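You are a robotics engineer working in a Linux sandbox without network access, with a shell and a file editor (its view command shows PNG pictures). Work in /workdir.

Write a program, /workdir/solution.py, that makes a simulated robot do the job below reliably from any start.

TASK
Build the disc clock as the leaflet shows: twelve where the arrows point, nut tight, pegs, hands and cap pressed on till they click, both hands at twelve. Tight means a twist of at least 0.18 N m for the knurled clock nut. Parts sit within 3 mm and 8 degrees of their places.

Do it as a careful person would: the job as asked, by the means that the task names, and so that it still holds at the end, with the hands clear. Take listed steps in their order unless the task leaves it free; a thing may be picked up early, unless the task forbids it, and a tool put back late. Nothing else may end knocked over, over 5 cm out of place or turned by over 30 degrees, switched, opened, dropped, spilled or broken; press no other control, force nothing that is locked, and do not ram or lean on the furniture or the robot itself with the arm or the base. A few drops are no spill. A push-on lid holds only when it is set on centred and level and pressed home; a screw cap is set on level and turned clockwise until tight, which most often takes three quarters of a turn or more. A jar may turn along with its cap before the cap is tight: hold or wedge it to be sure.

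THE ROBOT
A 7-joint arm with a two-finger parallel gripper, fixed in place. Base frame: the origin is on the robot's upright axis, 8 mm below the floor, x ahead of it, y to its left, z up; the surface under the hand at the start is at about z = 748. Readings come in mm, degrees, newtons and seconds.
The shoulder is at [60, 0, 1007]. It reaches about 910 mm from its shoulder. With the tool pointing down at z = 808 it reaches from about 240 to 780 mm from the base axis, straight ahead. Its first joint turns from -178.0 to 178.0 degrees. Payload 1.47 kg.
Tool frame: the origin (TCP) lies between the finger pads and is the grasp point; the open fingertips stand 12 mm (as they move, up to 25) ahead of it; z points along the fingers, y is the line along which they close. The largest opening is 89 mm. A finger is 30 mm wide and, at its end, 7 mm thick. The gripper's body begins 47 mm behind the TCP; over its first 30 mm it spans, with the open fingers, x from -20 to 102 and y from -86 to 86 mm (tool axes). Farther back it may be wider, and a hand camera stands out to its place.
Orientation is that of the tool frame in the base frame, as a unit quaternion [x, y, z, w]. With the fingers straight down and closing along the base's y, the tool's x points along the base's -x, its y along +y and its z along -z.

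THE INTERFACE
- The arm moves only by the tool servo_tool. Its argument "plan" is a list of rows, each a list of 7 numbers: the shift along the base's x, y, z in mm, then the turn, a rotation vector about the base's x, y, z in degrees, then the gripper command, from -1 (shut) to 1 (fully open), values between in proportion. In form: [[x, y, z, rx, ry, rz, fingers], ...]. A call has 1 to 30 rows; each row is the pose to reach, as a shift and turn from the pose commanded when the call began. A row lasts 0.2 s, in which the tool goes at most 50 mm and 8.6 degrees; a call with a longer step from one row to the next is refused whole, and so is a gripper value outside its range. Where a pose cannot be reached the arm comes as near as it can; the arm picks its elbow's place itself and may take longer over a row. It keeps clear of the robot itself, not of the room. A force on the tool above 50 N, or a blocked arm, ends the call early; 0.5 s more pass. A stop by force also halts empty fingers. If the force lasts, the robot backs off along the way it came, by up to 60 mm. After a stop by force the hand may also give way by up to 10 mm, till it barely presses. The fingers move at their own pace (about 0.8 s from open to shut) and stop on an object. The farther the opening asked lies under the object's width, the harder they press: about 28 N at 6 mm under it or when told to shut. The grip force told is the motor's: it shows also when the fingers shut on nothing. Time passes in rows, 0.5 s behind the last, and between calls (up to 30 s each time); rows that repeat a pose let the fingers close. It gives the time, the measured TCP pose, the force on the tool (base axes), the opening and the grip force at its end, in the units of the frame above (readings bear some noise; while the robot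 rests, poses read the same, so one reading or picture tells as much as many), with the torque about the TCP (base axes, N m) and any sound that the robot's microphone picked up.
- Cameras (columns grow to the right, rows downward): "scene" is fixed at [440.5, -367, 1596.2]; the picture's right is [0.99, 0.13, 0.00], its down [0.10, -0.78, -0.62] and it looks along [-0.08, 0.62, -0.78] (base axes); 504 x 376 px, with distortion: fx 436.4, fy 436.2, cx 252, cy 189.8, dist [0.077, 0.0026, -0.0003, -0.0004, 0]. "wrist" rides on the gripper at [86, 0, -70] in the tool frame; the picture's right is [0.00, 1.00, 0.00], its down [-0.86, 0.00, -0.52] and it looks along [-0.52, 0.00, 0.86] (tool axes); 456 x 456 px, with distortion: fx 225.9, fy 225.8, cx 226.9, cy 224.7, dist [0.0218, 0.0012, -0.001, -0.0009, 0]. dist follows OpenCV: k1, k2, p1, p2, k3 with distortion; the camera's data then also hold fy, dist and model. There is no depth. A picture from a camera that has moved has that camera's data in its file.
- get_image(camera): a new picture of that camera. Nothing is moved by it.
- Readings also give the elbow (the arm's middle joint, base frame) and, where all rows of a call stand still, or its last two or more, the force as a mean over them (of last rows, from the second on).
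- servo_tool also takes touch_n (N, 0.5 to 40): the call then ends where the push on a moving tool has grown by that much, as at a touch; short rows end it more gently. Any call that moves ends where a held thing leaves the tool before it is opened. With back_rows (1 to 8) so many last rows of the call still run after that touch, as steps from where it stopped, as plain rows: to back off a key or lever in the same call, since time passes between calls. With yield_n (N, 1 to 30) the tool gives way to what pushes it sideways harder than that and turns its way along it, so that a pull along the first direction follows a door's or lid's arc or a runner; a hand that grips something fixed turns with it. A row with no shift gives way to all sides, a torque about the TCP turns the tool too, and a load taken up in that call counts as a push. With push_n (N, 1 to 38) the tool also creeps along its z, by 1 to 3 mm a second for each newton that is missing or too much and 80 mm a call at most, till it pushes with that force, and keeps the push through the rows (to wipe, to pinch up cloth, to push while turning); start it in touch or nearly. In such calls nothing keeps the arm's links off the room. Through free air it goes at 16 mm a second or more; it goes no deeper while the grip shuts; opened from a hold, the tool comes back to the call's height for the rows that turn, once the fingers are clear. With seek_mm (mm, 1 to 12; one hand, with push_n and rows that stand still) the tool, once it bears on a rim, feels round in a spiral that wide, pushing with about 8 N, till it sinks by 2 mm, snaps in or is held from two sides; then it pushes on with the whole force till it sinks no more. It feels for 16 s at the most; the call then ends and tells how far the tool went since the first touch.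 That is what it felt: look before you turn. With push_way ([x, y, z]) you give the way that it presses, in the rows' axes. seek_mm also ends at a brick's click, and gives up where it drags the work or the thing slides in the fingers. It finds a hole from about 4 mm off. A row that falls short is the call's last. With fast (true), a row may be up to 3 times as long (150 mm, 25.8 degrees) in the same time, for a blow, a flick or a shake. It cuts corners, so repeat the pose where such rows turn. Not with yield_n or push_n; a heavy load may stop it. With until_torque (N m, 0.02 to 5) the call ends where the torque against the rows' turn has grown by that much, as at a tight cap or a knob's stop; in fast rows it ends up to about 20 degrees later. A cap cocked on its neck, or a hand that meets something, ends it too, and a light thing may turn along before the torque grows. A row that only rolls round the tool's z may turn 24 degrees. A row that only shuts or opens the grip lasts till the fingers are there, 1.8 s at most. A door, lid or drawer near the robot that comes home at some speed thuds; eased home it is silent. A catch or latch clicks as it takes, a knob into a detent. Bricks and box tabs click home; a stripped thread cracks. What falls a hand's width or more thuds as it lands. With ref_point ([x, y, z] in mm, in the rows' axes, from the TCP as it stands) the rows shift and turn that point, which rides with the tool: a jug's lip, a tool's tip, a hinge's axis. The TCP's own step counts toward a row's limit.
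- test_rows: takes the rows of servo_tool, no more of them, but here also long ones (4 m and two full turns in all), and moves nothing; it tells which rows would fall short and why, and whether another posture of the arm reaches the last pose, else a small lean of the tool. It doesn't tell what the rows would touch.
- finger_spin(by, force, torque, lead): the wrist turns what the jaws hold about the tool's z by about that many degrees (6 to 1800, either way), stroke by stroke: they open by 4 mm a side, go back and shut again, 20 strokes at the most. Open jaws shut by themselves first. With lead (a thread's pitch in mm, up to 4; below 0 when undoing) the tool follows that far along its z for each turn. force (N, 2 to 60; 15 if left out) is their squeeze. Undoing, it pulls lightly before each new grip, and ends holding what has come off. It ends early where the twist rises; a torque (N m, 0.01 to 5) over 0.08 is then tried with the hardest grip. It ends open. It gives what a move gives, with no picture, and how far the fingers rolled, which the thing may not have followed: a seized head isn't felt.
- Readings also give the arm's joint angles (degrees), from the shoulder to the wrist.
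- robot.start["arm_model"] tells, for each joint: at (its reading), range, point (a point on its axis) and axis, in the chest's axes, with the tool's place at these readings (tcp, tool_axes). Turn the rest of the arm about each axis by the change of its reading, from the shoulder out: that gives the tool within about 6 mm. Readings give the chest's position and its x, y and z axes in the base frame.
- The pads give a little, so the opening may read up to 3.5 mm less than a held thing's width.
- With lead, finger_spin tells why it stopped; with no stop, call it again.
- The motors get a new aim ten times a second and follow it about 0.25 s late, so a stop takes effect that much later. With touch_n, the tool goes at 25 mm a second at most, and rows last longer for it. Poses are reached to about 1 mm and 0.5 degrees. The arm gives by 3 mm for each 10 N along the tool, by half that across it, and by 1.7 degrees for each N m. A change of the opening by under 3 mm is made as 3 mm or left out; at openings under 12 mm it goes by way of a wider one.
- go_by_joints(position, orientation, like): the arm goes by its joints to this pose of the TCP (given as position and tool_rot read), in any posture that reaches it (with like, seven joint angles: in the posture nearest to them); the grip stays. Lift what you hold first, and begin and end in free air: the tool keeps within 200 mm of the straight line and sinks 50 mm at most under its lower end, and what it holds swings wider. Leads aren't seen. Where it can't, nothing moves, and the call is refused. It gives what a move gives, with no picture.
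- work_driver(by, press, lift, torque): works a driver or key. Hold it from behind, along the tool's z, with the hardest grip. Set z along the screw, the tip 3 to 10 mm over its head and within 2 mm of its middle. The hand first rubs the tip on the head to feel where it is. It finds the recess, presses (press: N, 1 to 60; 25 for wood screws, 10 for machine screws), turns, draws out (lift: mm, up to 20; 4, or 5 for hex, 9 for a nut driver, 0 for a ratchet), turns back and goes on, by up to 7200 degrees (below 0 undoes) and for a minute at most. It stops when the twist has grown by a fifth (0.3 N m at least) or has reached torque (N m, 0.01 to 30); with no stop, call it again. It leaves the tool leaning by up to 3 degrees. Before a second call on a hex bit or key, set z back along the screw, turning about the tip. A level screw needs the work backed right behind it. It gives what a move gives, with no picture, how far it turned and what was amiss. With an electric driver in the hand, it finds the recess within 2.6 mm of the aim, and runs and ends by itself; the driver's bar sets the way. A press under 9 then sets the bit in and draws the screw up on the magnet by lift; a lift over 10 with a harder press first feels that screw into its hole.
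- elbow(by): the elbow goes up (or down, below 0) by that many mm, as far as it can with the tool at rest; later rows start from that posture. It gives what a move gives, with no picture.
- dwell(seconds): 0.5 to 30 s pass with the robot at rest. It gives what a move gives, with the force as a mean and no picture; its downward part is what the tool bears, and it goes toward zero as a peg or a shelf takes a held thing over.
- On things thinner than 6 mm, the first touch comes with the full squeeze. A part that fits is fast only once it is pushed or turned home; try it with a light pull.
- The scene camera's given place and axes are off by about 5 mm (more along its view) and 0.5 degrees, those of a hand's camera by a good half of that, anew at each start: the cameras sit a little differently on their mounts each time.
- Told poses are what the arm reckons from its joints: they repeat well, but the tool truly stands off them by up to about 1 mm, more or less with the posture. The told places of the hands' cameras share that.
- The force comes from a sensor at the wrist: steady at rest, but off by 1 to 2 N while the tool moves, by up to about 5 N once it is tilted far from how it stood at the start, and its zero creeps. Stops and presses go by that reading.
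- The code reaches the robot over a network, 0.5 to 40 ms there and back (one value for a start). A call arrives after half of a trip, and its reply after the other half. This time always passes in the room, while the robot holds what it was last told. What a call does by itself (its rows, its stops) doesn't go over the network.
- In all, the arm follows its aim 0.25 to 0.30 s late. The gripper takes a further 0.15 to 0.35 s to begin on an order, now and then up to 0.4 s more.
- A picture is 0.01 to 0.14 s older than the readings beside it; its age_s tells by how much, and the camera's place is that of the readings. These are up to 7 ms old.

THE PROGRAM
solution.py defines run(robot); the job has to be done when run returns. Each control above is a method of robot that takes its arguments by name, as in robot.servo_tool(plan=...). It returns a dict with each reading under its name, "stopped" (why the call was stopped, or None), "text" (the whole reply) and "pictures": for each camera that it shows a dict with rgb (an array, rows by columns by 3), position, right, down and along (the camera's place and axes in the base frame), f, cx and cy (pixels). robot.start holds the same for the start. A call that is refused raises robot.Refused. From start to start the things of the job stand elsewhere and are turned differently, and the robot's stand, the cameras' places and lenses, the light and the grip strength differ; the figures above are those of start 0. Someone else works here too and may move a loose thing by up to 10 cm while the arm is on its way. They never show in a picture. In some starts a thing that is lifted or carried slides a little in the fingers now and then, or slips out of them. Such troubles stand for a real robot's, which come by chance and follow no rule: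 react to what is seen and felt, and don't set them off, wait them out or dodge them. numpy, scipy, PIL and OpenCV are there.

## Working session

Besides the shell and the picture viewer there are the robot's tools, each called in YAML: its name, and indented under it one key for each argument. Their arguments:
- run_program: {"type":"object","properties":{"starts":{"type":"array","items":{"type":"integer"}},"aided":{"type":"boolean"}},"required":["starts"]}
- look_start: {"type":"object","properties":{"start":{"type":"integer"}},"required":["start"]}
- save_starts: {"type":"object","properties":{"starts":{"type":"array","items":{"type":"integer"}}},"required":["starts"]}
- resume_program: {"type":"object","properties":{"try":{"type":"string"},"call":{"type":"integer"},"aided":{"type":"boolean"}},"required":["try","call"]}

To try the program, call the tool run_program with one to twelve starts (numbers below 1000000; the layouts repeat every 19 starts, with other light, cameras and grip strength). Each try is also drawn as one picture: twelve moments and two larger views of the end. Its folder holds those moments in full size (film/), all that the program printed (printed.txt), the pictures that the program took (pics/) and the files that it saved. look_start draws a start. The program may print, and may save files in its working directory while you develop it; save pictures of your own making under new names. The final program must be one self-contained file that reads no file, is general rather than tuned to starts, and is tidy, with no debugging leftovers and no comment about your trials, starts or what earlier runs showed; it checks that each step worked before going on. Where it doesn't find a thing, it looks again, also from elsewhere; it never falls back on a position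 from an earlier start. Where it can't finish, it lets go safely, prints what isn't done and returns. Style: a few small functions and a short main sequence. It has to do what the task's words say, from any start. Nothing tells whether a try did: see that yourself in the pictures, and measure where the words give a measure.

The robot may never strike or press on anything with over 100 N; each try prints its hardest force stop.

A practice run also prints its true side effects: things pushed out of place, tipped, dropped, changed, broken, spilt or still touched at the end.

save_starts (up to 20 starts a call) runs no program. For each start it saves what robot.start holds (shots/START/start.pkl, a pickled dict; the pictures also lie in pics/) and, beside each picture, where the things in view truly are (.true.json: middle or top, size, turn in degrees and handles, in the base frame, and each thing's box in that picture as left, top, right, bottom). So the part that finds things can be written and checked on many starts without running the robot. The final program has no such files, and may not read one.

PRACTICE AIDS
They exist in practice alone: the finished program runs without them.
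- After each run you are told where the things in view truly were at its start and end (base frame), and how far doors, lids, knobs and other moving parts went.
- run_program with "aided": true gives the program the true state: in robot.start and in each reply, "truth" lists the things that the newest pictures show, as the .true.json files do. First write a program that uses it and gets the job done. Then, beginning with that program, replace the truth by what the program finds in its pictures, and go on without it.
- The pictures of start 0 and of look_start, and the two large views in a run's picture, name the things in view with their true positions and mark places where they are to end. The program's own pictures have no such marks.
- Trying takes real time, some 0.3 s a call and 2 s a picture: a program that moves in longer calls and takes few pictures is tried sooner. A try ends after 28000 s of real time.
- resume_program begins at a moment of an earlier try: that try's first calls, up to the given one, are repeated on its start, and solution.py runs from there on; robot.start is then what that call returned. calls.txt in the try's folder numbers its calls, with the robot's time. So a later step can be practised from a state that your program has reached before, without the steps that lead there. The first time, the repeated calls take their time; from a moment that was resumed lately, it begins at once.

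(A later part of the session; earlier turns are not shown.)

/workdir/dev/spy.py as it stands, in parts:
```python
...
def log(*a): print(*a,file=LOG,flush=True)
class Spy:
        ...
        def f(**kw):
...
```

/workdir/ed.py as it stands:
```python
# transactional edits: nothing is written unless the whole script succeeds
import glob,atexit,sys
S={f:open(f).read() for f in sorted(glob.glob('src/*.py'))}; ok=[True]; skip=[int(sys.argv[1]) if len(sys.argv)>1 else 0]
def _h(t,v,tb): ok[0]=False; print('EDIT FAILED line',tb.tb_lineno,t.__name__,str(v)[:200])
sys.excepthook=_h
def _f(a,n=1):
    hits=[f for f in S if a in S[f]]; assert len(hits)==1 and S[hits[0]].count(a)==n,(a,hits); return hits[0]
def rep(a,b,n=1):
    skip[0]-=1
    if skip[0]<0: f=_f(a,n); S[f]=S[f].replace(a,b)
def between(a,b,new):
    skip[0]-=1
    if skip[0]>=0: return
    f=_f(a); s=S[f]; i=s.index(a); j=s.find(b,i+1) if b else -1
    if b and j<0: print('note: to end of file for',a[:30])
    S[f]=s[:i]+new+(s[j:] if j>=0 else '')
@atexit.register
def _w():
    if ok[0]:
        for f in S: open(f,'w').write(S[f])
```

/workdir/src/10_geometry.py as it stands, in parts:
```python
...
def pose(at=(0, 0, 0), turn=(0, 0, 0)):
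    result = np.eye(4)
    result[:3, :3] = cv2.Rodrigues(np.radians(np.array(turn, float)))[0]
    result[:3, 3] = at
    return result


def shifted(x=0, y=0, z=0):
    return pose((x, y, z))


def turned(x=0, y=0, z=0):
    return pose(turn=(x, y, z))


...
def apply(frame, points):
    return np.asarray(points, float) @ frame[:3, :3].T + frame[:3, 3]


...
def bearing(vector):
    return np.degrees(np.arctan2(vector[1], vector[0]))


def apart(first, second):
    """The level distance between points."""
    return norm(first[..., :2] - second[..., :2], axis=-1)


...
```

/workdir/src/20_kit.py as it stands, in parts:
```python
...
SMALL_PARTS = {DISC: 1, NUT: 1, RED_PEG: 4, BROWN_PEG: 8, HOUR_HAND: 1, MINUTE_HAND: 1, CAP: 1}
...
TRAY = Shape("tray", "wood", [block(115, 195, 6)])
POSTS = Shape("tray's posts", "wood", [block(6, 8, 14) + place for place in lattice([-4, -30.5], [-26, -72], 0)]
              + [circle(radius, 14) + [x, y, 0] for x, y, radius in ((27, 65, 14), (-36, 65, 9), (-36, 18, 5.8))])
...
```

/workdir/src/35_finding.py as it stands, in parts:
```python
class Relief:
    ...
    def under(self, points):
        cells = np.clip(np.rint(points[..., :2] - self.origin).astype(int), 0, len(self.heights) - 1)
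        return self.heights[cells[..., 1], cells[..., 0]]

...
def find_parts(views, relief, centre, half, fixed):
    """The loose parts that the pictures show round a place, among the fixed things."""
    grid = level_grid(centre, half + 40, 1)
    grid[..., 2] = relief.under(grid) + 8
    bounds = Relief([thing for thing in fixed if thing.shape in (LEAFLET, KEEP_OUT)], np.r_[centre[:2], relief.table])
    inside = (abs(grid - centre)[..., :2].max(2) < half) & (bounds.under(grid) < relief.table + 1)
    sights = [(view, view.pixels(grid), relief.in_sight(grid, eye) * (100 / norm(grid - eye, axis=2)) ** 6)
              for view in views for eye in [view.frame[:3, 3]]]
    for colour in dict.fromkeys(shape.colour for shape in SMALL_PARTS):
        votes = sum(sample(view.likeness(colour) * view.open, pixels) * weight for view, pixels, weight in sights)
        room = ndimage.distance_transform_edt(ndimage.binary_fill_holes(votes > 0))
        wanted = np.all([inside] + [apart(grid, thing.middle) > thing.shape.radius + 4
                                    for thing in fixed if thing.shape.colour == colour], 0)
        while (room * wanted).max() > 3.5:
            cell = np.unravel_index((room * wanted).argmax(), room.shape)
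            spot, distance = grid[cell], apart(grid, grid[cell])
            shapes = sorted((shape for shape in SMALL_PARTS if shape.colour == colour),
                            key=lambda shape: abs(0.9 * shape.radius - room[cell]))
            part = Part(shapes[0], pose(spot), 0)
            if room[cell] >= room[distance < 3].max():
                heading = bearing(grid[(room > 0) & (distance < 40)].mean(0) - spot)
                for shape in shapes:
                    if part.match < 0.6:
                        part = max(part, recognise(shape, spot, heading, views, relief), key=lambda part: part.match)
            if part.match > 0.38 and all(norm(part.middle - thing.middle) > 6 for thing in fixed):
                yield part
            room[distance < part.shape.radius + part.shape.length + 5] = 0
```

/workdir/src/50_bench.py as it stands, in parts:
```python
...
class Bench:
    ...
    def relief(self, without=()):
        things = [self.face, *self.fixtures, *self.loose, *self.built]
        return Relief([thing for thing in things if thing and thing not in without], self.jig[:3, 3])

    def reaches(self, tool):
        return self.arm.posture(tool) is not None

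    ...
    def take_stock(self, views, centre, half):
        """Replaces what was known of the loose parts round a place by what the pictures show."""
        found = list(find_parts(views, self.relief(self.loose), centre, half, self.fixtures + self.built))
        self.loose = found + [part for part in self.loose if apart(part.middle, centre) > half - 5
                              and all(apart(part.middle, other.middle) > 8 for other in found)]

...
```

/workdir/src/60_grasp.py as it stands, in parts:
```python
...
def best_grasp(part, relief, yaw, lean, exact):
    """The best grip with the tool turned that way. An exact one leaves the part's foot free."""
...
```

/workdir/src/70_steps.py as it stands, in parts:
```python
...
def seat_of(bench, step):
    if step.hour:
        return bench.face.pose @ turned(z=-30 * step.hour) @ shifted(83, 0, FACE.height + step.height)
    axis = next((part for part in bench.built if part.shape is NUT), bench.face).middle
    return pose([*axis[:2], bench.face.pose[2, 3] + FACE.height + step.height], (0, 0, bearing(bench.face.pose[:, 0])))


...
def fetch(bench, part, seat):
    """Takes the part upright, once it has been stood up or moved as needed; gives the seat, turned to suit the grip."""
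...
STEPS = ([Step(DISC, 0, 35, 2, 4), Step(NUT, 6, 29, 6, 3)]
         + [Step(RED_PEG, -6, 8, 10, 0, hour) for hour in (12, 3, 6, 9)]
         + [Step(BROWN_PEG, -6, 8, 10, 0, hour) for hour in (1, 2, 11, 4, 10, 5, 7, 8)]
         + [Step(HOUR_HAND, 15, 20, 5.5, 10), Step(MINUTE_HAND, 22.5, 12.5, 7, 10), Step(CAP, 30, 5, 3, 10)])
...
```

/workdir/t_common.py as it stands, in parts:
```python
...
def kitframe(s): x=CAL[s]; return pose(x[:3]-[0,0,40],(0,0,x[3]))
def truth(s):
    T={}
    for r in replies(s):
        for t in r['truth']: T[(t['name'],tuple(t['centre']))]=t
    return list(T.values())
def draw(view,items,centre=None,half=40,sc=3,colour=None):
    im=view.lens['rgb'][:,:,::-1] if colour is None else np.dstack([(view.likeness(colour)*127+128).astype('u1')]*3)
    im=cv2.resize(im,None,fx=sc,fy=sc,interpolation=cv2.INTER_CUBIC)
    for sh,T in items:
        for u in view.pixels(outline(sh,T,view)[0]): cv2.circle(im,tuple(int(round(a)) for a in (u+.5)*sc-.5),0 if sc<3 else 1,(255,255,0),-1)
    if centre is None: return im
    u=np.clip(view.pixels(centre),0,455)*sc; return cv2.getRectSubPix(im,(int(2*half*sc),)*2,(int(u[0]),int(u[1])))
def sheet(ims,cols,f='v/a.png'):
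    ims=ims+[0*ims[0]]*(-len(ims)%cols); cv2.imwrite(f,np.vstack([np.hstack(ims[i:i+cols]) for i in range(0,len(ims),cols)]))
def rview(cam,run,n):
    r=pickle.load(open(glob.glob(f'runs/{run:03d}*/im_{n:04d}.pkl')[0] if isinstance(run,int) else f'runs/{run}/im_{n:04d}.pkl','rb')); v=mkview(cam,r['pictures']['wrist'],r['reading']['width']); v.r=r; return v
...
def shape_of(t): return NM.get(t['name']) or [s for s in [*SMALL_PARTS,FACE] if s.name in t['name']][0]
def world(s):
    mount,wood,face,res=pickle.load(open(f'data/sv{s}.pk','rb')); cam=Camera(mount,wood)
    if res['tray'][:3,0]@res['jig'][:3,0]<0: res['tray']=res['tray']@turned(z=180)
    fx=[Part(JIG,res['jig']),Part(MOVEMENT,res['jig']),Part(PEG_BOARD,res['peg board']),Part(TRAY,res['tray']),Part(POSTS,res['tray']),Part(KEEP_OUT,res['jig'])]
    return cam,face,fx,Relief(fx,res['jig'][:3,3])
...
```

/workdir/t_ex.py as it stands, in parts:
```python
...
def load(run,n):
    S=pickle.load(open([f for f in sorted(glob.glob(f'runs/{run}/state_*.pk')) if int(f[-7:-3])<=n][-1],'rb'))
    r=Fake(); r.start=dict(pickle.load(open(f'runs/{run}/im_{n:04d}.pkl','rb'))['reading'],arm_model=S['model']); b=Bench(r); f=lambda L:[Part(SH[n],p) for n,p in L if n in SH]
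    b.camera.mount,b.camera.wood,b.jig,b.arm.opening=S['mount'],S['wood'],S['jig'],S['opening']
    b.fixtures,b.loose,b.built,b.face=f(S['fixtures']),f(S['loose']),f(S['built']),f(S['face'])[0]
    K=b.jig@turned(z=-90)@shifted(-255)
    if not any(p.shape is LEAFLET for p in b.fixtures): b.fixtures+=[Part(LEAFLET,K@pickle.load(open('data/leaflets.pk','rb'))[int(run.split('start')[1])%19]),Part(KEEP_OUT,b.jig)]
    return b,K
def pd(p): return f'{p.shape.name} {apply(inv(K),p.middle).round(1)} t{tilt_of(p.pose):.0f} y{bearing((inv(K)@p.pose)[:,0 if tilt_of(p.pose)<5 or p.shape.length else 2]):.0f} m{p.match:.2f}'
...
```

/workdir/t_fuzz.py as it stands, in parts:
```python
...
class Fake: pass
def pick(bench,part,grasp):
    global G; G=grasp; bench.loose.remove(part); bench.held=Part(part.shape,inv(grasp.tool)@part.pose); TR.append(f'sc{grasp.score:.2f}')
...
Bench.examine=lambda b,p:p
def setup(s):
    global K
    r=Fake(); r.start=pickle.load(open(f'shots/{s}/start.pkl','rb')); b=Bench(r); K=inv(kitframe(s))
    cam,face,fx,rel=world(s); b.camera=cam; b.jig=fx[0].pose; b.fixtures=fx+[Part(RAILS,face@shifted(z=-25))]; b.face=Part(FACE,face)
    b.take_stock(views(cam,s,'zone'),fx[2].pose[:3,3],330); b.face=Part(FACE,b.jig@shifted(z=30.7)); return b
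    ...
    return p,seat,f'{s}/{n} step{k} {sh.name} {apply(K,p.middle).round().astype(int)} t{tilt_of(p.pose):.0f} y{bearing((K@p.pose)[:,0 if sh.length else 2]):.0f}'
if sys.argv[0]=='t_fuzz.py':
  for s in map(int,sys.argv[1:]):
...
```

```bash
cd /workdir && sed -i "s/Part(KEEP_OUT,res\['jig'\])\]/Part(KEEP_OUT,res['jig']),Part(LEAFLET,kitframe(s)@pickle.load(open('data\/leaflets.pk','rb'))[s%19])]/" t_common.py && cat > t_case.py <<'E'
# t_case.py run x,y n n n : finder + planner on a run's pictures
exec(open('t_ex.py').read()); _pd=pd
src=open('t_fuzz.py').read(); exec(src[src.index('def pick'):src.index('def setup')])
def rcase(run,xy,ns):
    global K,K0
    b,K0=load(run,ns[0]); K=K0; c=apply(K,[*xy,8]); c[2]=b.relief(b.loose).under(c)+6
    vs=[rview(b.camera,run,n) for n in ns]; b.take_stock(vs,c,45); near=[p for p in b.loose if apart(p.middle,c)<45]
    for p in near: print(pd(p))
    sheet([draw(v,[(p.shape,p.pose) for p in near+[f for f in b.fixtures if f.shape is POSTS]],c,70,3) for v in vs],3)
    K=inv(K0); return b,min(near,key=lambda p:apart(p.middle,c))
if sys.argv[0]=='t_case.py':
    run=sys.argv[1]; ns=list(map(int,sys.argv[3:]))
    if len(ns)==1: ns=[n for n in sorted(int(f[-8:-4]) for f in glob.glob(f'runs/{run}/im_*.pkl')) if n<=ns[0]][-3:]
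    b,p=rcase(run,list(map(float,sys.argv[2].split(','))),ns); TR=[]
    try: fetch(b,p,seat_of(b,STEPS[len(b.built)])); print('ok',*TR)
    except Trouble as e: print('FAIL',*TR,e)
E
grep -B1 'cannot be taken' runs/036_start1[04]/log.txt | grep examined | cut -c10-150; python t_case.py 036_start11 439,121 122
```

```text
start10/log.txt-examined centre disc [365.4 110.6   2.5] t0 y-136 m0.88 <true[ 0.3 -1.   0.9] t0> im 118
start10/log.txt-examined centre disc [365.7 110.3   2.7] t0 y37 m0.93 <true[ 0.  -0.7  0.8] t0> im 132
start10/log.txt-examined centre disc [365.7 110.3   2.9] t0 y-16 m0.87 <true[ 0.1 -0.7  0.5] t0> im 145
start10/log.txt-examined centre disc [366.1 110.2   3.2] t0 y-141 m0.93 <true[-0.3 -0.6  0.3] t0> im 157
start10/log.txt-examined centre disc [365.7 110.3   2.7] t0 y104 m0.92 <true[ 0.1 -0.8  0.8] t0> im 169
start10/log.txt-examined centre disc [366.1 109.9   2.9] t0 y103 m0.94 <true[-0.3 -0.4  0.5] t0> im 181
start10/log.txt-examined centre disc [365.7 110.2   2.5] t0 y-16 m0.92 <true[-0.  -0.6  0.9] t0> im 193
start14/log.txt-examined brown peg [ 349.7 -101.5    6.9] t90 y-35 m0.84 <true[ 0.1  0.1 -0.5] t90> im 474
start14/log.txt-examined brown peg [ 349.7 -101.3    7. ] t90 y-35 m0.88 <true[ 0.1  0.  -0.6] t90> im 493
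start14/log.txt-examined hour hand [536.6  58.5  13.7] t38 y87 m0.86 <true[ 0.7  0.6 -0. ] t38> im 1019
start14/log.txt-examined hour hand [536.6  58.6  13.9] t39 y87 m0.86 <true[ 0.6  0.5 -0.2] t38> im 1033
start14/log.txt-examined hour hand [536.6  58.6  14.1] t39 y87 m0.84 <true[ 0.7  0.5 -0.4] t38> im 1047
start14/log.txt-examined hour hand [536.6  58.4  13.7] t38 y87 m0.84 <true[ 0.7  0.7 -0.1] t38> im 1061
start14/log.txt-examined hour hand [536.4  58.5  13.6] t38 y87 m0.85 <true[0.8 0.6 0.1] t38> im 1075
start14/log.txt-examined hour hand [536.7  58.8  14. ] t39 y87 m0.85 <true[ 0.6  0.3 -0.4] t38> im 1089
start14/log.txt-examined hour hand [536.6  58.5  13.7] t39 y87 m0.83 <true[ 0.6  0.6 -0.1] t38> im 1103
start14/log.txt-examined hour hand [536.5  58.5  13.8] t38 y87 m0.84 <true[ 0.8  0.6 -0.1] t38> im 1117
centre disc [439.  121.4  17.7] t0 y86 m0.79
centre disc [439.  121.4  17.7] t0 y-133 m0.79
FAIL the centre disc cannot be taken where it lies
```

```bash
cd /workdir && cat > /tmp/l.py <<'E'
exec(open('t_case.py').read())
b,p=rcase('036_start11',[439,121],[114,118,122]); rel=b.relief([p])
print(apply(K,b.arm.shoulder), [(f.shape.name,(K@f.pose)[:3,3].round(),round(bearing((K@f.pose)[:,0]))) for f in b.fixtures])
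for ex in (True,False):
  for yaw in range(0,360,45):
    g=best_grasp(p,rel,yaw,0,ex); print(ex,yaw,round(g.score,2),g.opening,b.reaches(shifted(z=40)@g.tool),end=' | ')
E
python /tmp/l.py
```

```text
centre disc [439.  121.4  17.7] t0 y86 m0.79
centre disc [439.  121.4  17.7] t0 y-133 m0.79
[ 146.68 -367.57  268.09] [('jig', array([255.,   0.,   0.]), 90), ('peg board', array([500., -76.,  -0.]), 90), ('tray', array([500.,  90.,   0.]), 90), ('movement', array([255.,   0.,  -0.]), 90), ("tray's posts", array([500.,  90.,   0.]), 90), ("face's rest", array([-0.,  1.,  0.]), 90), ('leaflet', array([184., 228.,   0.]), 84), ('room left to the things beside the kit', array([255.,   0.,   0.]), 90)]
True 0 -inf 62 True | True 45 -inf 62 True | True 90 -inf 62 True | True 135 -inf 62 False | True 180 -inf 62 True | True 225 -inf 62 True | True 270 -inf 62 True | True 315 -inf 62 True | False 0 -inf 62 True | False 45 -inf 62 True | False 90 -inf 62 True | False 135 -inf 62 False | False 180 -inf 62 True | False 225 -inf 62 True | False 270 -inf 62 True | False 315 -inf 62 True | 
```

View /workdir/v/a.png

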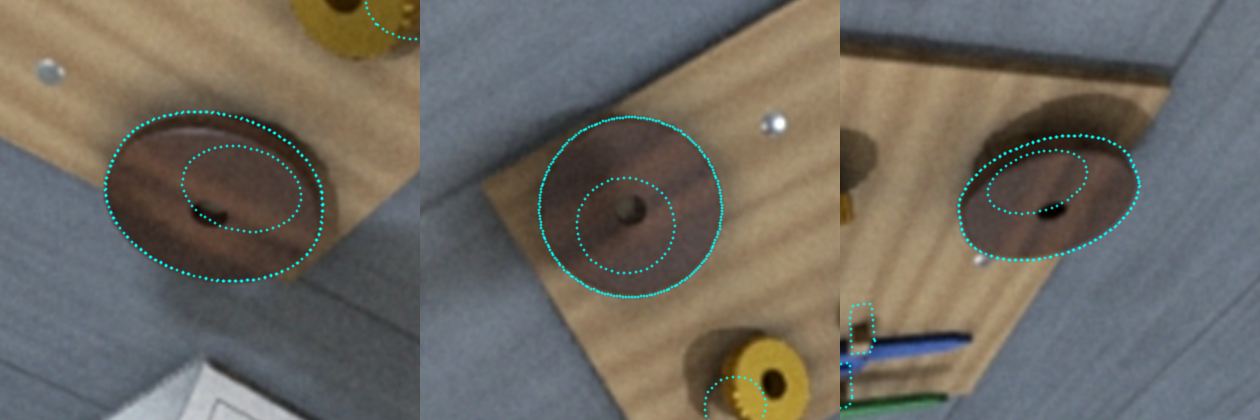

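```bash
cd /workdir && cat > /tmp/e1.py <<'E'
from ed import *
rep('''                yield part
            room''','''                fixed = [*fixed, part]
                yield part
            room''')
E
PYTHONPATH=. python /tmp/e1.py; python t_case.py 036_start11 439,121 122; python t_case.py 036_start10 365,110 118;  python t_case.py 036_start14 350,-101 474; python t_case.py 036_start14 536,58 1019
```

```text
centre disc [439.  121.4  17.7] t0 y86 m0.79
ok sc0.95
centre disc [365.4 110.6   2.5] t0 y-136 m0.88
ok sc0.85
brown peg [ 349.7 -101.5    6.9] t90 y-35 m0.84
ok sc1.04 ->[212  43  57]t0 sc1.16
hour hand [536.6  58.5  13.7] t38 y87 m0.86
minute hand [572.3  59.   17.5] t0 y90 m0.85
FAIL the hour hand cannot be taken where it lies
```

View /workdir/v/a.png

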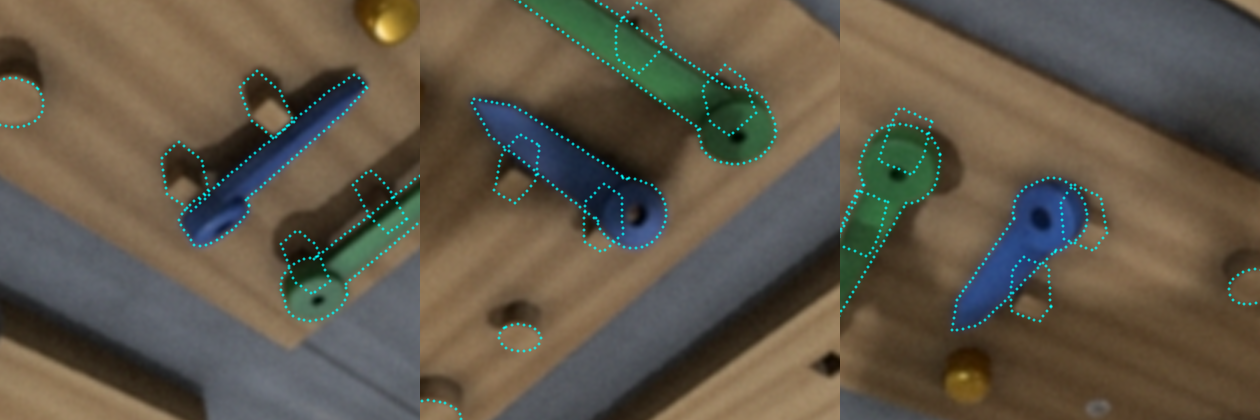

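```bash
cd /workdir && cat > /tmp/l.py <<'E'
exec(open('t_case.py').read())
b,p=rcase('036_start14',[536,58],[1015,1017,1019]); rel=b.relief([p])
print(apply(K@p.pose,[[0,0,2],[30,0,2],[47,0,2]]), apply(K,p.lowest),[(q.shape.name,apply(K,q.middle).round()) for q in b.loose], [(K@f.pose)[:3,3].round(1) for f in b.fixtures if f.shape in (TRAY,POSTS)])
for lean in (0,10,-10,20,-20):
  for yaw in (0,180):
    g=best_grasp(p,rel,bearing(p.pose[:,0])+yaw,lean,False); print(lean,yaw,round(g.score,2),g.opening,b.reaches(shifted(z=40)@g.tool),end=' | ')
E
python /tmp/l.py; python - <<'E'
exec(open('t_common.py').read())
for s in range(1,20):
    K=inv(kitframe(s)); print(s,[(apply(K,t['centre']).round().tolist(),t['tilt']) for t in truth(s) if 'hour' in t['name']][:1],end=' ')
E
```

```text
1 [([525.0, 81.0, 17.0], 0)] 2 [([526.0, 79.0, 18.0], 0)] 3 [([527.0, 92.0, 18.0], 0)] 4 [([530.0, 93.0, 17.0], 0)] 5 [([528.0, 82.0, 17.0], 0)] 6 [([538.0, 74.0, 13.0], 38)] 7 [([525.0, 79.0, 18.0], 0)] 8 [([537.0, 78.0, 13.0], 38)] 9 [([527.0, 84.0, 17.0], 0)] 10 [([540.0, 102.0, 9.0], 0)] 11 [([539.0, 104.0, 10.0], 0)] 12 [([526.0, 77.0, 17.0], 0)] 13 [([540.0, 104.0, 9.0], 0)] 14 [([538.0, 79.0, 12.0], 38)] 15 [([535.0, 97.0, 13.0], 54)] 16 [([526.0, 77.0, 17.0], 0)] 17 [([537.0, 85.0, 12.0], 39)] 18 [([536.0, 78.0, 13.0], 46)] 19 [([526.0, 80.0, 17.0], 0)] Traceback (most recent call last):
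  File "/tmp/l.py", line 2, in <module>
    b,p=rcase('036_start14',[536,58],[1015,1017,1019]); rel=b.relief([p])
        ~~~~~^^^^^^^^^^^^^^^^^^^^^^^^^^^^^^^^^^^^^^^^^
  File "<string>", line 6, in rcase
  File "<string>", line 7, in load
FileNotFoundError: [Errno 2] No such file or directory: 'runs/036_start14/im_1015.pkl'
```

```bash
cd /workdir && python - <<'E'
s=open('t_case.py').read()
l="    if len(ns)==1: ns=[n for n in sorted(int(f[-8:-4]) for f in glob.glob(f'runs/{run}/im_*.pkl')) if n<=ns[0]][-3:]\n"
s=s.replace(l,'').replace("    global K,K0\n","    global K,K0\n"+l)
open('t_case.py','w').write(s)
E
sed -i 's/\[1015,1017,1019\]/[1019]/' /tmp/l.py; python /tmp/l.py
```

```text
hour hand [536.6  58.5  13.7] t38 y87 m0.86
minute hand [572.3  59.   17.5] t0 y90 m0.85
[[535.66  58.47  12.49]
 [537.12  88.37  10.48]
 [537.95 105.31   9.34]] [536.58  58.51   5.79] [('hour hand', array([537.,  59.,  14.])), ('minute hand', array([572.,  59.,  18.])), ('cap', array([527., 120.,  10.]))] [array([500.6,  89.8,   0.4]), array([500.6,  89.8,   0.4])]
0 0 -inf 28 True | 0 180 -inf 28 True | 10 0 -inf 28 True | 10 180 -inf 28 True | -10 0 -inf 28 True | -10 180 -inf 28 True | 20 0 -inf 28 True | 20 180 -inf 28 True | -20 0 -inf 28 True | -20 180 -inf 28 True | 
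```

```bash
cd /workdir && cat > /tmp/l.py <<'E'
exec(open('t_common.py').read())
import re
for d in sorted(glob.glob('runs/02[2-9]*')+glob.glob('runs/03[046]*')):
    st=sorted(glob.glob(d+'/state_*.pk'))
    if len(st)<2: continue
    S=pickle.load(open(st[-1],'rb')); K=inv(S['jig']@turned(z=-90)@shifted(-255)); seen=[]; out=[]
    tool={int(m[1]):np.array(m[2].split(),float) for m in re.finditer(r'^#(\d+) .*? t\d+ \[(.*?)\]',open(d+'/log.txt').read(),re.M)}
    for f in sorted(glob.glob(d+'/im_*.pkl')):
        n=int(f[-8:-4]); T=pickle.load(open(f,'rb')).get('truth') or []
        for t in T:
            c=apply(K,t['centre'])
            if not any(a==t['name'] and norm(c-b)<8 for a,b in seen):
                old=any(a==t['name'] for a,b in seen); seen.append((t['name'],c))
                if n>40 and old and np.hypot(c[0]-255,c[1])>100 and all(norm(tool[k]-c)>60 for k in range(n-8,n) if k in tool): out.append(f"{n} {t['name'][6:14]} {c.round().astype(int)}t{t['tilt']}")
    if out: print(d[5:],out)
E
python /tmp/l.py
```

```text
022_start1 ['55 face [  3   1 100]t1', '112 d clock  [498 103   9]t0']
025_start21 ['55 face [  4   3 102]t0']
025_start22 ['73 face [  4   2 101]t1']
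025_start24 ['57 face [  5   4 101]t1']
025_start26 ['57 face [  4   1 102]t1']
025_start30 ['90 face [  3   1 102]t0']
025_start32 ['57 face [  2   0 101]t0']
025_start33 ['354 red peg [ 241 -307 -685]t180']
025_start35 ['72 face [  4   3 102]t0']
030_start38 ['57 face [  4   2 103]t1']
030_start40 ['55 face [  4   1 102]t0']
030_start44 ['72 face [  3   4 101]t1']
034_start38 ['57 face [  3   2 102]t1', '241 red peg [-256   57   10]t90']
034_start40 ['55 face [  4   2 102]t0']
034_start41 ['73 face [  4   2 101]t1']
036_start10 ['96 centre d [366 110   3]t0']
036_start11 ['90 face [  2   2 103]t1']
036_start13 ['57 face [  4   1 103]t0']
036_start16 ['73 face [  3   2 103]t0']
036_start3 ['73 face [  4   0 102]t0']
036_start7 ['57 face [  3   2 102]t0', '949 brown pe [376 -72   9]t180']
```

```bash
cd /workdir && cat > /tmp/l.py <<'E'
exec(open('t_common.py').read())
import json
for d in sorted(glob.glob('runs/02[2-9]*')+glob.glob('runs/03[046]*'))+[f'data/{s}' for s in range(1,20)]:
    s=int(d.split('start')[-1].split('/')[-1])%19 or 19; K=inv(kitframe(s)); seen=[]; out=[]
    for f in glob.glob(f'shots/{s}/pics/*.true.json'):
        J=json.load(open(f)); J=J if isinstance(J,list) else J.get('things') or list(J.values())[0]
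        seen+=[(t['name'],apply(K,t['centre'])) for t in J]
    for f in sorted(glob.glob(d+'/im_*.pkl'))[:20 if 'runs' in d else 99]:
        for t in pickle.load(open(f,'rb')).get('truth') or []:
            c=apply(K,t['centre'])
            if not any(a==t['name'] and norm(c-b)<8 for a,b in seen):
                cnt=sum(a==t['name'] for a,b in seen); seen.append((t['name'],c))
                if cnt>=SMALL_PARTS.get(shape_of(t),1): out.append(f"{f[-12:]} {t['name'][6:14]} {c.round().astype(int)}t{t['tilt']}")
    if out: print(d,out)
E
python /tmp/l.py
```

```text
runs/023_start1 ['/im_0694.pkl face [254   1  37]t0', '/im_0694.pkl centre d [254   0  48]t0', '/im_0694.pkl brown pe [296  72  47]t0', '/im_0694.pkl brown pe [326  41  47]t0', '/im_0694.pkl brown pe [181 -39  48]t3', '/im_0694.pkl brown pe [325 -42  47]t0', '/im_0694.pkl brown pe [182  43  47]t0', '/im_0694.pkl brown pe [294 -71  48]t1', '/im_0694.pkl brown pe [211 -71  47]t0', '/im_0694.pkl brown pe [213  73  47]t0', '/im_0694.pkl red peg [254  83  47]t0', '/im_0694.pkl red peg [336  -1  47]t0', '/im_0694.pkl red peg [252 -83  47]t0', '/im_0694.pkl red peg [170   1  47]t0', '/im_0694.pkl d clock  [254   1  55]t0', '/im_0694.pkl blue hou [254  21  64]t0']
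runs/024_start1 ['/im_0693.pkl face [254   1  37]t0', '/im_0693.pkl centre d [254   0  48]t0', '/im_0693.pkl brown pe [296  72  47]t0', '/im_0693.pkl brown pe [326  41  47]t0', '/im_0693.pkl brown pe [181 -39  48]t3', '/im_0693.pkl brown pe [325 -42  47]t0', '/im_0693.pkl brown pe [182  43  47]t0', '/im_0693.pkl brown pe [294 -71  48]t1', '/im_0693.pkl brown pe [211 -71  47]t0', '/im_0693.pkl brown pe [213  73  47]t0', '/im_0693.pkl red peg [254  83  47]t0', '/im_0693.pkl red peg [336  -1  47]t0', '/im_0693.pkl red peg [252 -83  47]t0', '/im_0693.pkl red peg [170   1  47]t0', '/im_0693.pkl d clock  [254   1  55]t0', '/im_0693.pkl blue hou [254  21  64]t0', '/im_0748.pkl reen min [254  32  71]t0']
runs/025_start21 ['/im_0002.pkl face [ 0  1 44]t0', '/im_0002.pkl centre d [435 117  29]t0', '/im_0002.pkl brown pe [386 -94  19]t90', '/im_0002.pkl brown pe [ 475 -125   27]t0', '/im_0002.pkl brown pe [ 499 -189   19]t90', '/im_0002.pkl brown pe [ 575 -177   19]t90', '/im_0002.pkl brown pe [425 -75  27]t0', '/im_0002.pkl brown pe [475 -75  27]t0', '/im_0002.pkl brown pe [525 -75  27]t0', '/im_0002.pkl brown pe [575 -75  27]t0', '/im_0002.pkl red peg [ 282 -130   21]t0', '/im_0002.pkl red peg [475 -25  27]t0', '/im_0002.pkl red peg [542  22  21]t0', '/im_0002.pkl red peg [575 -25  27]t0', '/im_0002.pkl d clock  [445  51  29]t38', '/im_0002.pkl blue hou [526  79  29]t0']
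runs/025_start22 ['/im_0002.pkl face [ 0  0 42]t0', '/im_0002.pkl centre d [434 119  27]t0', '/im_0002.pkl brown pe [ 247 -119   17]t90', '/im_0002.pkl brown pe [ 368 -167   17]t90', '/im_0002.pkl brown pe [ 526 -122   25]t0', '/im_0002.pkl brown pe [ 624 -113   17]t90', '/im_0002.pkl brown pe [ 294 -126   17]t90', '/im_0002.pkl brown pe [475 -73  25]t0', '/im_0002.pkl brown pe [526 -72  25]t0', '/im_0002.pkl brown pe [576 -73  25]t0', '/im_0002.pkl red peg [427  17  20]t90', '/im_0002.pkl red peg [475 -22  25]t0', '/im_0002.pkl red peg [525 -22  25]t0', '/im_0002.pkl red peg [575 -22  25]t0', '/im_0002.pkl d clock  [435  56  28]t0', '/im_0002.pkl blue hou [527  92  28]t0']
runs/025_start24 ['/im_0002.pkl face [ 1  0 19]t0', '/im_0002.pkl centre d [437 117   3]t0', '/im_0002.pkl brown pe [ 231 -170   -7]t90', '/im_0002.pkl brown pe [ 476 -124    1]t0', '/im_0002.pkl brown pe [ 513 -160   -7]t90', '/im_0002.pkl brown pe [ 576 -124    1]t0', '/im_0002.pkl brown pe [ 301 -131   -7]t90', '/im_0002.pkl brown pe [475 -75   1]t0', '/im_0002.pkl brown pe [526 -75   1]t0', '/im_0002.pkl brown pe [575 -75   1]t0', '/im_0002.pkl red peg [431   9  -5]t0', '/im_0002.pkl red peg [475 -24   1]t0', '/im_0002.pkl red peg [525 -24   1]t0', '/im_0002.pkl red peg [575 -24   1]t0', '/im_0002.pkl d clock  [435  56   4]t0', '/im_0002.pkl blue hou [528  82   4]t0']
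runs/025_start26 ['/im_0002.pkl face [-1 -1 21]t0', '/im_0002.pkl centre d [426 117   5]t0', '/im_0002.pkl brown pe [ 322 -126   -5]t90', '/im_0002.pkl brown pe [ 480 -163   -5]t90', '/im_0002.pkl brown pe [ 525 -125    3]t0', '/im_0002.pkl brown pe [669 -73  -5]t90', '/im_0002.pkl brown pe [424 -75   3]t0', '/im_0002.pkl brown pe [475 -75   3]t0', '/im_0002.pkl brown pe [525 -74   3]t0', '/im_0002.pkl brown pe [646  42  -5]t90', '/im_0002.pkl red peg [432   9  -3]t0', '/im_0002.pkl red peg [475 -25   3]t0', '/im_0002.pkl red peg [541  16  -3]t0', '/im_0002.pkl red peg [589  26   1]t144', '/im_0002.pkl d clock  [435  54   6]t0', '/im_0002.pkl blue hou [525  79   6]t0']
runs/025_start33 ['/im_0002.pkl face [ 1  1 40]t0', '/im_0002.pkl centre d [433 117  24]t0', '/im_0002.pkl brown pe [348 -99  14]t90', '/im_0002.pkl brown pe [ 504 -164   14]t90', '/im_0002.pkl brown pe [ 525 -124   22]t0', '/im_0002.pkl brown pe [696 -38  14]t90', '/im_0002.pkl brown pe [475 -74  22]t0', '/im_0002.pkl brown pe [525 -74  22]t0', '/im_0002.pkl brown pe [ 611 -101   14]t90', '/im_0002.pkl red peg [475 -25  22]t0', '/im_0002.pkl red peg [525 -24  22]t0', '/im_0002.pkl d clock  [436  55  25]t0', '/im_0002.pkl blue hou [538  79  20]t38']
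runs/025_start35 ['/im_0002.pkl face [-1  0 44]t0', '/im_0002.pkl centre d [435 115  28]t0', '/im_0002.pkl brown pe [ 387 -121   18]t90', '/im_0002.pkl brown pe [ 474 -127   26]t0', '/im_0002.pkl brown pe [ 524 -127   26]t0', '/im_0002.pkl brown pe [ 675 -161   18]t90', '/im_0002.pkl brown pe [424 -76  26]t0', '/im_0002.pkl brown pe [475 -77  26]t0', '/im_0002.pkl brown pe [525 -77  26]t0', '/im_0002.pkl brown pe [574 -78  26]t0', '/im_0002.pkl red peg [365 -21  21]t0', '/im_0002.pkl red peg [483  19  21]t0', '/im_0002.pkl red peg [527  17  21]t0', '/im_0002.pkl red peg [634 -38  21]t180', '/im_0002.pkl d clock  [434  56  29]t0', '/im_0002.pkl blue hou [526  77  29]t0']
runs/030_start44 ['/im_0002.pkl centre d [436 115  25]t0', '/im_0002.pkl brown pe [ 369 -131   15]t90', '/im_0002.pkl brown pe [ 480 -164   15]t90', '/im_0002.pkl brown pe [ 529 -166   15]t90', '/im_0002.pkl brown pe [ 607 -142   15]t90', '/im_0002.pkl brown pe [ 279 -140   15]t90', '/im_0002.pkl brown pe [475 -77  23]t0', '/im_0002.pkl brown pe [525 -77  23]t0', '/im_0002.pkl brown pe [615 -46  15]t90', '/im_0002.pkl red peg [475 -27  23]t0', '/im_0002.pkl d clock  [436  53  26]t0']
runs/030_start48 ['/im_0002.pkl face [ 0  0 19]t0', '/im_0002.pkl centre d [441 115   4]t0', '/im_0002.pkl brown pe [ 281 -131   -6]t90', '/im_0002.pkl brown pe [ 332 -171   -6]t90', '/im_0002.pkl brown pe [ 469 -187   -6]t90', '/im_0002.pkl brown pe [ 649 -161   -6]t90', '/im_0002.pkl brown pe [425 -75   1]t0', '/im_0002.pkl brown pe [475 -75   1]t0', '/im_0002.pkl brown pe [525 -75   1]t0', '/im_0002.pkl brown pe [640  79  -6]t90', '/im_0002.pkl red peg [425 -26   1]t0', '/im_0002.pkl red peg [469  14  -4]t0', '/im_0002.pkl red peg [525 -25   1]t0', '/im_0002.pkl red peg [571  10  -4]t0', '/im_0002.pkl d clock  [435  54   5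]t0', '/im_0002.pkl blue hou [540 102  -4]t0']
runs/034_start41 ['/im_0002.pkl face [ 0  0 45]t0', '/im_0002.pkl centre d [434 119  30]t0', '/im_0002.pkl brown pe [ 247 -119   20]t90', '/im_0002.pkl brown pe [ 368 -167   20]t90', '/im_0002.pkl brown pe [ 526 -122   27]t0', '/im_0002.pkl brown pe [ 624 -113   20]t90', '/im_0002.pkl brown pe [ 294 -126   20]t90', '/im_0002.pkl brown pe [475 -73  27]t0', '/im_0002.pkl brown pe [526 -72  27]t0', '/im_0002.pkl brown pe [576 -73  27]t0', '/im_0002.pkl red peg [427  17  23]t90', '/im_0002.pkl red peg [475 -22  27]t0', '/im_0002.pkl red peg [525 -22  27]t0', '/im_0002.pkl red peg [575 -22  27]t0', '/im_0002.pkl d clock  [435  56  31]t0', '/im_0002.pkl blue hou [527  92  30]t0']
runs/034_start44 ['/im_0002.pkl centre d [436 115  25]t0', '/im_0002.pkl brown pe [ 369 -131   15]t90', '/im_0002.pkl brown pe [ 480 -164   15]t90', '/im_0002.pkl brown pe [ 529 -166   15]t90', '/im_0002.pkl brown pe [ 607 -142   15]t90', '/im_0002.pkl brown pe [ 279 -140   15]t90', '/im_0002.pkl brown pe [475 -77  23]t0', '/im_0002.pkl brown pe [525 -77  23]t0', '/im_0002.pkl brown pe [615 -46  15]t90', '/im_0002.pkl red peg [475 -27  23]t0', '/im_0002.pkl d clock  [436  53  26]t0']
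```

```bash
cd /workdir && ./L 036_start7 150 | sed -n '/brown peg., 8/,$p' | head -22; python t_case.py 036_start7 376,-72 966
```

```text
=== mount [('brown peg', 8)] call 931 cpu 63 real 2129
examined brown peg [ 524.9 -126.    17.5] t0 y-99 m0.75 <true[-1.1 -0.4  0.4] t0> im 939
 fit pick brown peg [ 0.6 -0.1 -0. ]  m0.78
picked sc1.16 o12 lean0 w13.5 at [-0.1 -0.  21.4] <true[-0.3  0.2  0.4] t0>
!!! TROUBLE the brown peg slipped out call 946
scan 4 
examined brown peg [375.8 -71.3   7.3] t180 y168 m0.71 <true[-0.1 -0.4 -0.4] t180> im 967
 fit pick brown peg [-2.7  2.5 -0. ]  m0.31
!!! TROUBLE the brown peg has moved call 970
examined brown peg [376.  -71.4   7.5] t180 y-172 m0.70 <true[-0.3 -0.3 -0.6] t180> im 978
 fit pick brown peg [-1.2  1.9 -0. ]  m0.26
!!! TROUBLE the brown peg has moved call 982
examined brown peg [375.7 -71.    7.1] t180 y173 m0.76 <true[-0.  -0.7 -0.2] t180> im 990
 fit pick brown peg [ 0.3  1.3 -0. ]  m0.15
!!! TROUBLE the brown peg has moved call 993
examined brown peg [375.7 -71.3   7.4] t180 y-152 m0.72 <true[ 0.1 -0.4 -0.5] t180> im 1002
 fit pick brown peg [-0.4  1.4 -0. ]  m0.24
!!! TROUBLE the brown peg has moved call 1005
examined brown peg [375.7 -71.1   7. ] t180 y-175 m0.75 <true[ 0.  -0.6 -0.1] t180> im 1014
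 fit pick brown peg [ 0.6  1.4 -0. ]  m0.22
!!! TROUBLE the brown peg has moved call 1017
examined brown peg [375.5 -71.2   6.9] t180 y-161 m0.76 <true[ 0.2 -0.4 -0. ] t180> im 1026
brown peg [375.8 -71.6   7.2] t180 y-159 m0.79
ok sc0.63 ->[665 -85   7]t90 sc1.07 ->[252 -83  69]t0 sc1.16
```

View /workdir/v/a.png

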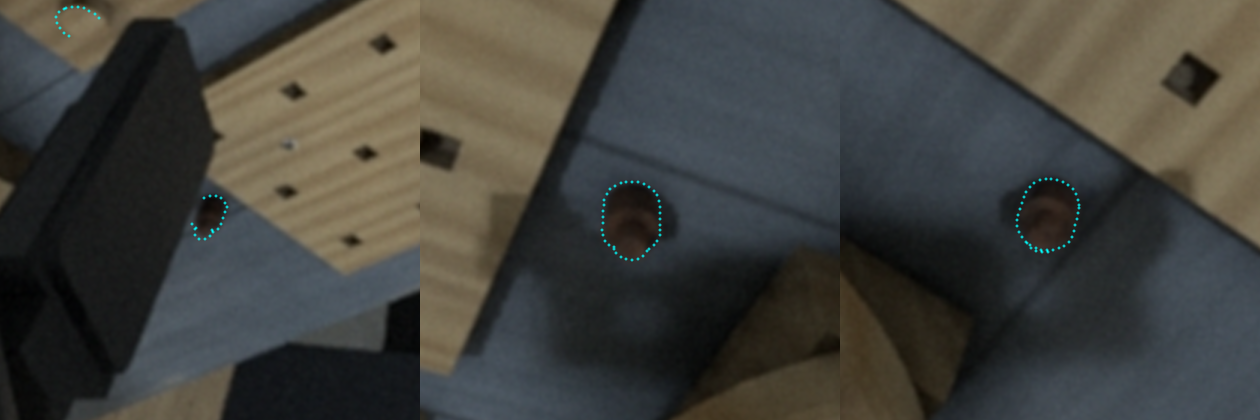

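```bash
cd /workdir && cat > t_stand.py <<'E'
# outcome of set_down operations
import re,glob,sys,numpy as np
v=lambda s:np.array(s.split(),float)
n=0
for f in sorted(sum((glob.glob(f'runs/{r}*/log.txt') for r in sys.argv[1:]),[])):
    L=[l for l in open(f) if l.startswith(('let go','examined','picked')) or 'TROUBLE' in l and 'refused' not in l]
    for p,a,b in zip(L,L[1:],L[2:]):
        m=re.match(r'let go (.*?) \[(.*?)\] t(\d+).*?(<.*>)?$',a)
        if not m: continue
        c=v(m[2]); r=np.hypot(c[0]-255,c[1])
        if r<5 or abs(r-83)<4 and c[2]<62: continue
        e=re.match(r'examined (.*?) \[(.*?)\] t(\d+)',b)
        if e and e[1]!=m[1]: continue
        n+=1
        if e and np.linalg.norm(v(e[2])-c)<4 and abs(int(e[3])-int(m[3]))<12:
            if c[2]>62: print('ok on red',f[5:16])
            continue
        print(f[5:8],f[14:16],p[7:].strip()[:75],'|',m[1],c.round(),m[3],m[4],'=>',b.strip()[:60],b.split()[-1])
print(n)
E
python t_stand.py 034 036 | cut -c1-260
```

```text
ok on red 034_start41
ok on red 034_start41
034 41 sc1.06 o12 lean10 w16.0 at [ 1.9 -0.1 21.5] <-> | minute hand [ 116. -110.    9.] 0 <-> => examined minute hand [ 115.4 -110.     4. ] t2 y110 m0.63 <- 999
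034 41 sc0.79 o12 lean0 w13.1 at [-13.7   0.   20.1] <-> | cap [252. -83.  63.] 0 <-> => examined cap [252.5 -83.4  63. ] t180 y179 m0.83 <-> im 1085 1085
034 41 sc0.82 o12 lean10 w12.8 at [-9.7  0.  22.1] <-> | cap [ 118. -102.   12.] 100 <-> => examined cap [ 114.8 -103.8    6.4] t95 y25 m0.57 <-> im 110 1105
ok on red 034_start41
ok on red 034_start44
ok on red 034_start44
ok on red 034_start44
ok on red 034_start44
ok on red 034_start44
ok on red 034_start44
034 44 sc0.46 o12 lean0 w4.1 at [52.6 -0.3 18. ] <true[ 1.8 -1.4  5.5] t89> | hour hand [655. -20.  12.] 1 <true[ 3.5 -1.3 -5.7] t90> => examined hour hand [658.4 -19.8   8.8] t20 y60 m0.47 <true[  866
036 14 sc1.22 o12 lean0 w19.9 at [-9.4 -0.  19.3] <true[0.4 0.8 0.2] t180> | red peg [270. -58.  55.] 90 <true[-3.3 -3.5  0.6] t90> => examined red peg [266.4 -60.4  55.6] t90 y148 m0.79 <true[ 0 210
ok on red 036_start14
ok on red 036_start14
ok on red 036_start14
036 18 sc1.09 o12 lean0 w19.6 at [-10.4  -0.   17.8] <true[-1.4 -0.3  1.3] t90> | red peg [337.  -1.  70.] 0 <true[-0.5 -0.7  0.8] t0> => !!! TROUBLE the red peg is not where it was call 349 349
ok on red 036_start7/
ok on red 036_start7/
ok on red 036_start7/
85
```

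```bash
cd /workdir && ./P 036_start7 168 203 | grep -v -E 'image' | cut -c1-150 | sed 's/<.*>//' | head -40
```

```text
#168 go_by  [255 -0.6 87.7] F [0.6 -0.1 -0.3] w 35.1  
#169 {2} [254.9 -0.5 79.9] F [0.9 0.1 -0.1] w 35.1  
#170 finge {by: 900, force: 15, torque: 0.25, lead: 0.75} [255.4 -0.5 79.7] F [0.6 -0.3 -0.3] w 38.4  fingers rolled: 320.0 | 
#171 {2} [255.2 -0.1 104.8] F [0.8 -0.5 -0.2] w 35.7  
#172 {3} [255.2 -0.2 104.7] F [0.7 -0.4 -0.2] w 88.8  
#173 go_by  [275.5 -5 129.7] F [1.1 -0.2 0.1] w 88.8  
#175 go_by  [255.2 20.7 130.2] F [0.7 -0.3 -0.1] w 88.8  
#177 go_by  [233.9 -4 129.6] F [0.6 -0.4 -0.1] w 88.8  
 best_fit nut [255.1 -0.4 56.5] t15 y-80 m0.53
on spindle nut [255.1 -0.4 56.5] t15 y-80 m0.53
!!! TROUBLE a place cannot be seen call 178
#179 go_by  [233.9 -3.8 129.6] F [0.4 -0.4 -0.2] w 88.8  
#181 go_by  [254.8 20.5 130.2] F [0.5 -0.1 -0] w 88.8  
#183 go_by  [275.8 -4.3 129.9] F [1 -0.4 -0] w 88.8  
 best_fit nut [255.2 -0.5 56.9] t13 y-94 m0.53
on spindle nut [255.2 -0.5 56.9] t13 y-94 m0.53
#185 {3} [275.6 -4.3 129.7] F [0.6 -0.4 -0.2] w 35.7  
#186 go_by  [255.2 0.2 112.4] F [0.8 -0.5 0.1] w 35.7  
#187 {4} [254.9 -0.8 88.9] F [0.4 -0.3 0.1] w 35.7  
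#188 {3} [254.8 -0.5 79.8] F [0.8 -0.2 -0.1] w 35.7  
#189 finge {by: 900, force: 15, torque: 0.25, lead: 0.75} [254.9 -0.4 79.8] F [0.5 -0.4 -0.2] w 38.4  fingers rolled: 2.0 | st
#190 {2} [254.8 -0.6 105.4] F [0.6 -0.2 -0.3] w 35.7  
#191 {3} [254.7 -0.5 105.3] F [0.6 -0.2 -0] w 88.8  
#192 go_by  [276 -5 130.2] F [0.5 -0.6 -0] w 88.8  
#194 go_by  [255.4 20.6 129.4] F [0.8 -0.5 -0.3] w 88.8  
#196 go_by  [234 -3.7 130] F [0.7 0.1 0.1] w 88.8  
 best_fit nut [255.1 -0.3 56.6] t13 y-88 m0.52
on spindle nut [255.1 -0.3 56.6] t13 y-88 m0.52
#198 go_by  [244.3 -0.2 168.7] F [0.8 -0.1 -0.2] w 88.8 
#200 go_by  [244.4 -0.8 168.8] F [0.8 -0.4 -0.2] w 88.8 
#202 go_by  [244.6 -25.2 166.2] F [0.6 -0.1 -0] w 88.8 
```

```bash
cd /workdir && for r in 036_start16 036_start3 036_start13 034_start41; do echo "# $r"; ./L $r 130 | sed -n '/hour hand., 0/,$p' | grep -E 'hand|press|slide' | grep -v -E 'best_fit|fit pick|===' | sed 's/<.*>//' | cut -c1-90; done
```

```text
# 036_start16
examined hour hand [526.4  58.9  18.2] t0 y90 m0.69  im 948
 fit insert hour hand [-0.  -0.3 -0. ] [-0.   0.   1.4] m0.64
 slide (10,) CLICK [254.8  -0.   61.8] 
let go hour hand [254.4  -0.2  65.4] t0 y87 m1.00 
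examined minute hand [572.3  58.3  18. ] t0 y90 m0.79  im 977
 fit insert minute hand [-0.1 -0.4 -0.1]  m0.63
 slide (10,)  [255.2   1.6  78.7] 
 slide (10,)  [254.5  -0.9  69.1] 
let go minute hand [254.4  -0.9  72.9] t1 y88 m1.00 
on spindle minute hand [254.3  -1.   73.9] t6 y84 m0.68
!!! TROUBLE the minute hand did not stay in line with its seat call 1004
on spindle minute hand [254.4  -0.8  73.8] t6 y84 m0.65
 fit insert minute hand [-0.1 -0.4 -0. ]  m0.71
 slide (10,)  [254.6  -0.7  71.3] 
let go minute hand [254.6  -0.7  74.8] t0 y88 m1.00 
on spindle minute hand [254.7  -0.7  74.1] t5 y88 m0.69
 press 13 CLICK [ 0.1 -0.6 -0.9] 
 slide (10,)  [255.3   1.   76.8] 
 press 16 CLICK [ 0.1 -0.6 -1.1] 
 fit check_clock hour hand [0.4 0.4 0.4]  m0.22
 fit check_clock minute hand [ 0.4 -0.6  0.4]  m0.66
# 036_start3
examined hour hand [526.1  69.8  17.8] t0 y85 m0.83  im 943
 fit insert hour hand [-0.   0.3 -0. ]  m0.65
 slide (10,)  [255.4   0.6  62.4] 
let go hour hand [254.7  -0.9  66.1] t0 y90 m1.00 
on spindle hour hand [254.9  -0.3  67.3] t7 y92 m0.71
 press 16 CLICK [-0.  -0.4 -1.2] 
examined minute hand [572.3  58.5  17.5] t0 y90 m0.82  im 992
 fit insert minute hand [-0.  -0.2 -0.1]  m0.74
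 slide (10,)  [254.9  -1.   71.8] 
let go minute hand [254.6  -0.9  73.4] t1 y91 m1.00 
on spindle minute hand [254.8  -0.9  73.6] t6 y90 m0.72
 press 16 CLICK [-0.2 -0.7 -1.4] 
 slide (10,)  [255.1   1.1  77.5] 
 press 13 CLICK [-0.2 -0.3 -1.2] 
 fit check_clock hour hand [-0.5 -0.4  0.2] [ 0. -0. -1.] m0.31
 fit check_clock minute hand [-0.5 -0.4  0.1]  m0.64
# 036_start13
examined hour hand [539.9  79.4   9.4] t0 y92 m0.71  im 794
let go hour hand [ 655.  -109.7    3.5] t0 y22 m1.00 
examined hour hand [ 655.  -109.8    3.4] t0 y23 m0.86  im 815
 fit insert hour hand [-0.  -0.2 -0. ]  m0.69
 slide (10,)  [254.3   0.9  62.3] 
let go hour hand [254.7  -0.8  66.1] t0 y88 m1.00 
on spindle hour hand [254.8  -0.4  67.5] t7 y90 m0.60
 press 10 CLICK [-0.1  0.1 -1.3] 
examined minute hand [571.9  59.   16.9] t0 y90 m0.79  im 860
 fit insert minute hand [-0.1  0.2 -0. ] [-0.   0.  -0.6] m0.75
 slide (10,)  [254.7  -1.4  70.7] 
let go minute hand [254.3  -1.   72.9] t0 y88 m1.00 
on spindle minute hand [254.1  -0.9  73.7] t7 y86 m0.72
 press 13 CLICK [-0.1 -0.1 -1.4] 
 slide (10,)  [254.6   0.6  77. ] 
 press 22  [-0.2  0.3  0. ] 
 press 28 CLICK [-0.5  0.  -1.3] 
 fit check_clock hour hand [-0.2  0.2  0.4] [ 0.  -0.  -1.1] m0.28
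 fit check_clock minute hand [ 0.   0.2 -0. ] [ 0.  -0.  -2.4] m0.65
# 034_start41
examined hour hand [526.4  69.1  18.2] t0 y85 m0.67  im 931
 fit insert hour hand [-0.   0.1 -0. ]  m0.71
 slide (10,)  [254.9   0.6  62.6] 
let go hour hand [254.6  -1.   66.5] t0 y88 m1.00 
on spindle hour hand [254.7  -0.6  67.6] t7 y90 m0.76
 press 19 CLICK [-0.2 -1.  -1.1] 
examined minute hand [572.3  58.1  18.7] t8 y90 m0.82  im 981
let go minute hand [ 116.  -109.5    8.8] t0 y110 m1.00 
examined minute hand [ 115.4 -110.     4. ] t2 y110 m0.63  im 999
 fit insert minute hand [-0.1 -0.1 -0. ]  m0.74
 slide (10,)  [254.7  -0.6  70.7] 
let go minute hand [254.7  -0.6  74.2] t0 y88 m1.00 
on spindle minute hand [254.4  -1.4  74.3] t7 y87 m0.67
 press 10 CLICK [-0.1 -0.6 -1.2] 
 slide (10,)  [254.9   0.3  77.3] 
 press 19 CLICK [ 0.  -0.5 -1.1] 
 fit check_clock hour hand [-0.7  0.3 -1.4] [-0.   0.  -1.4] m0.22
 fit check_clock minute hand [ 0.2 -0.  -0. ]  m0.59
```

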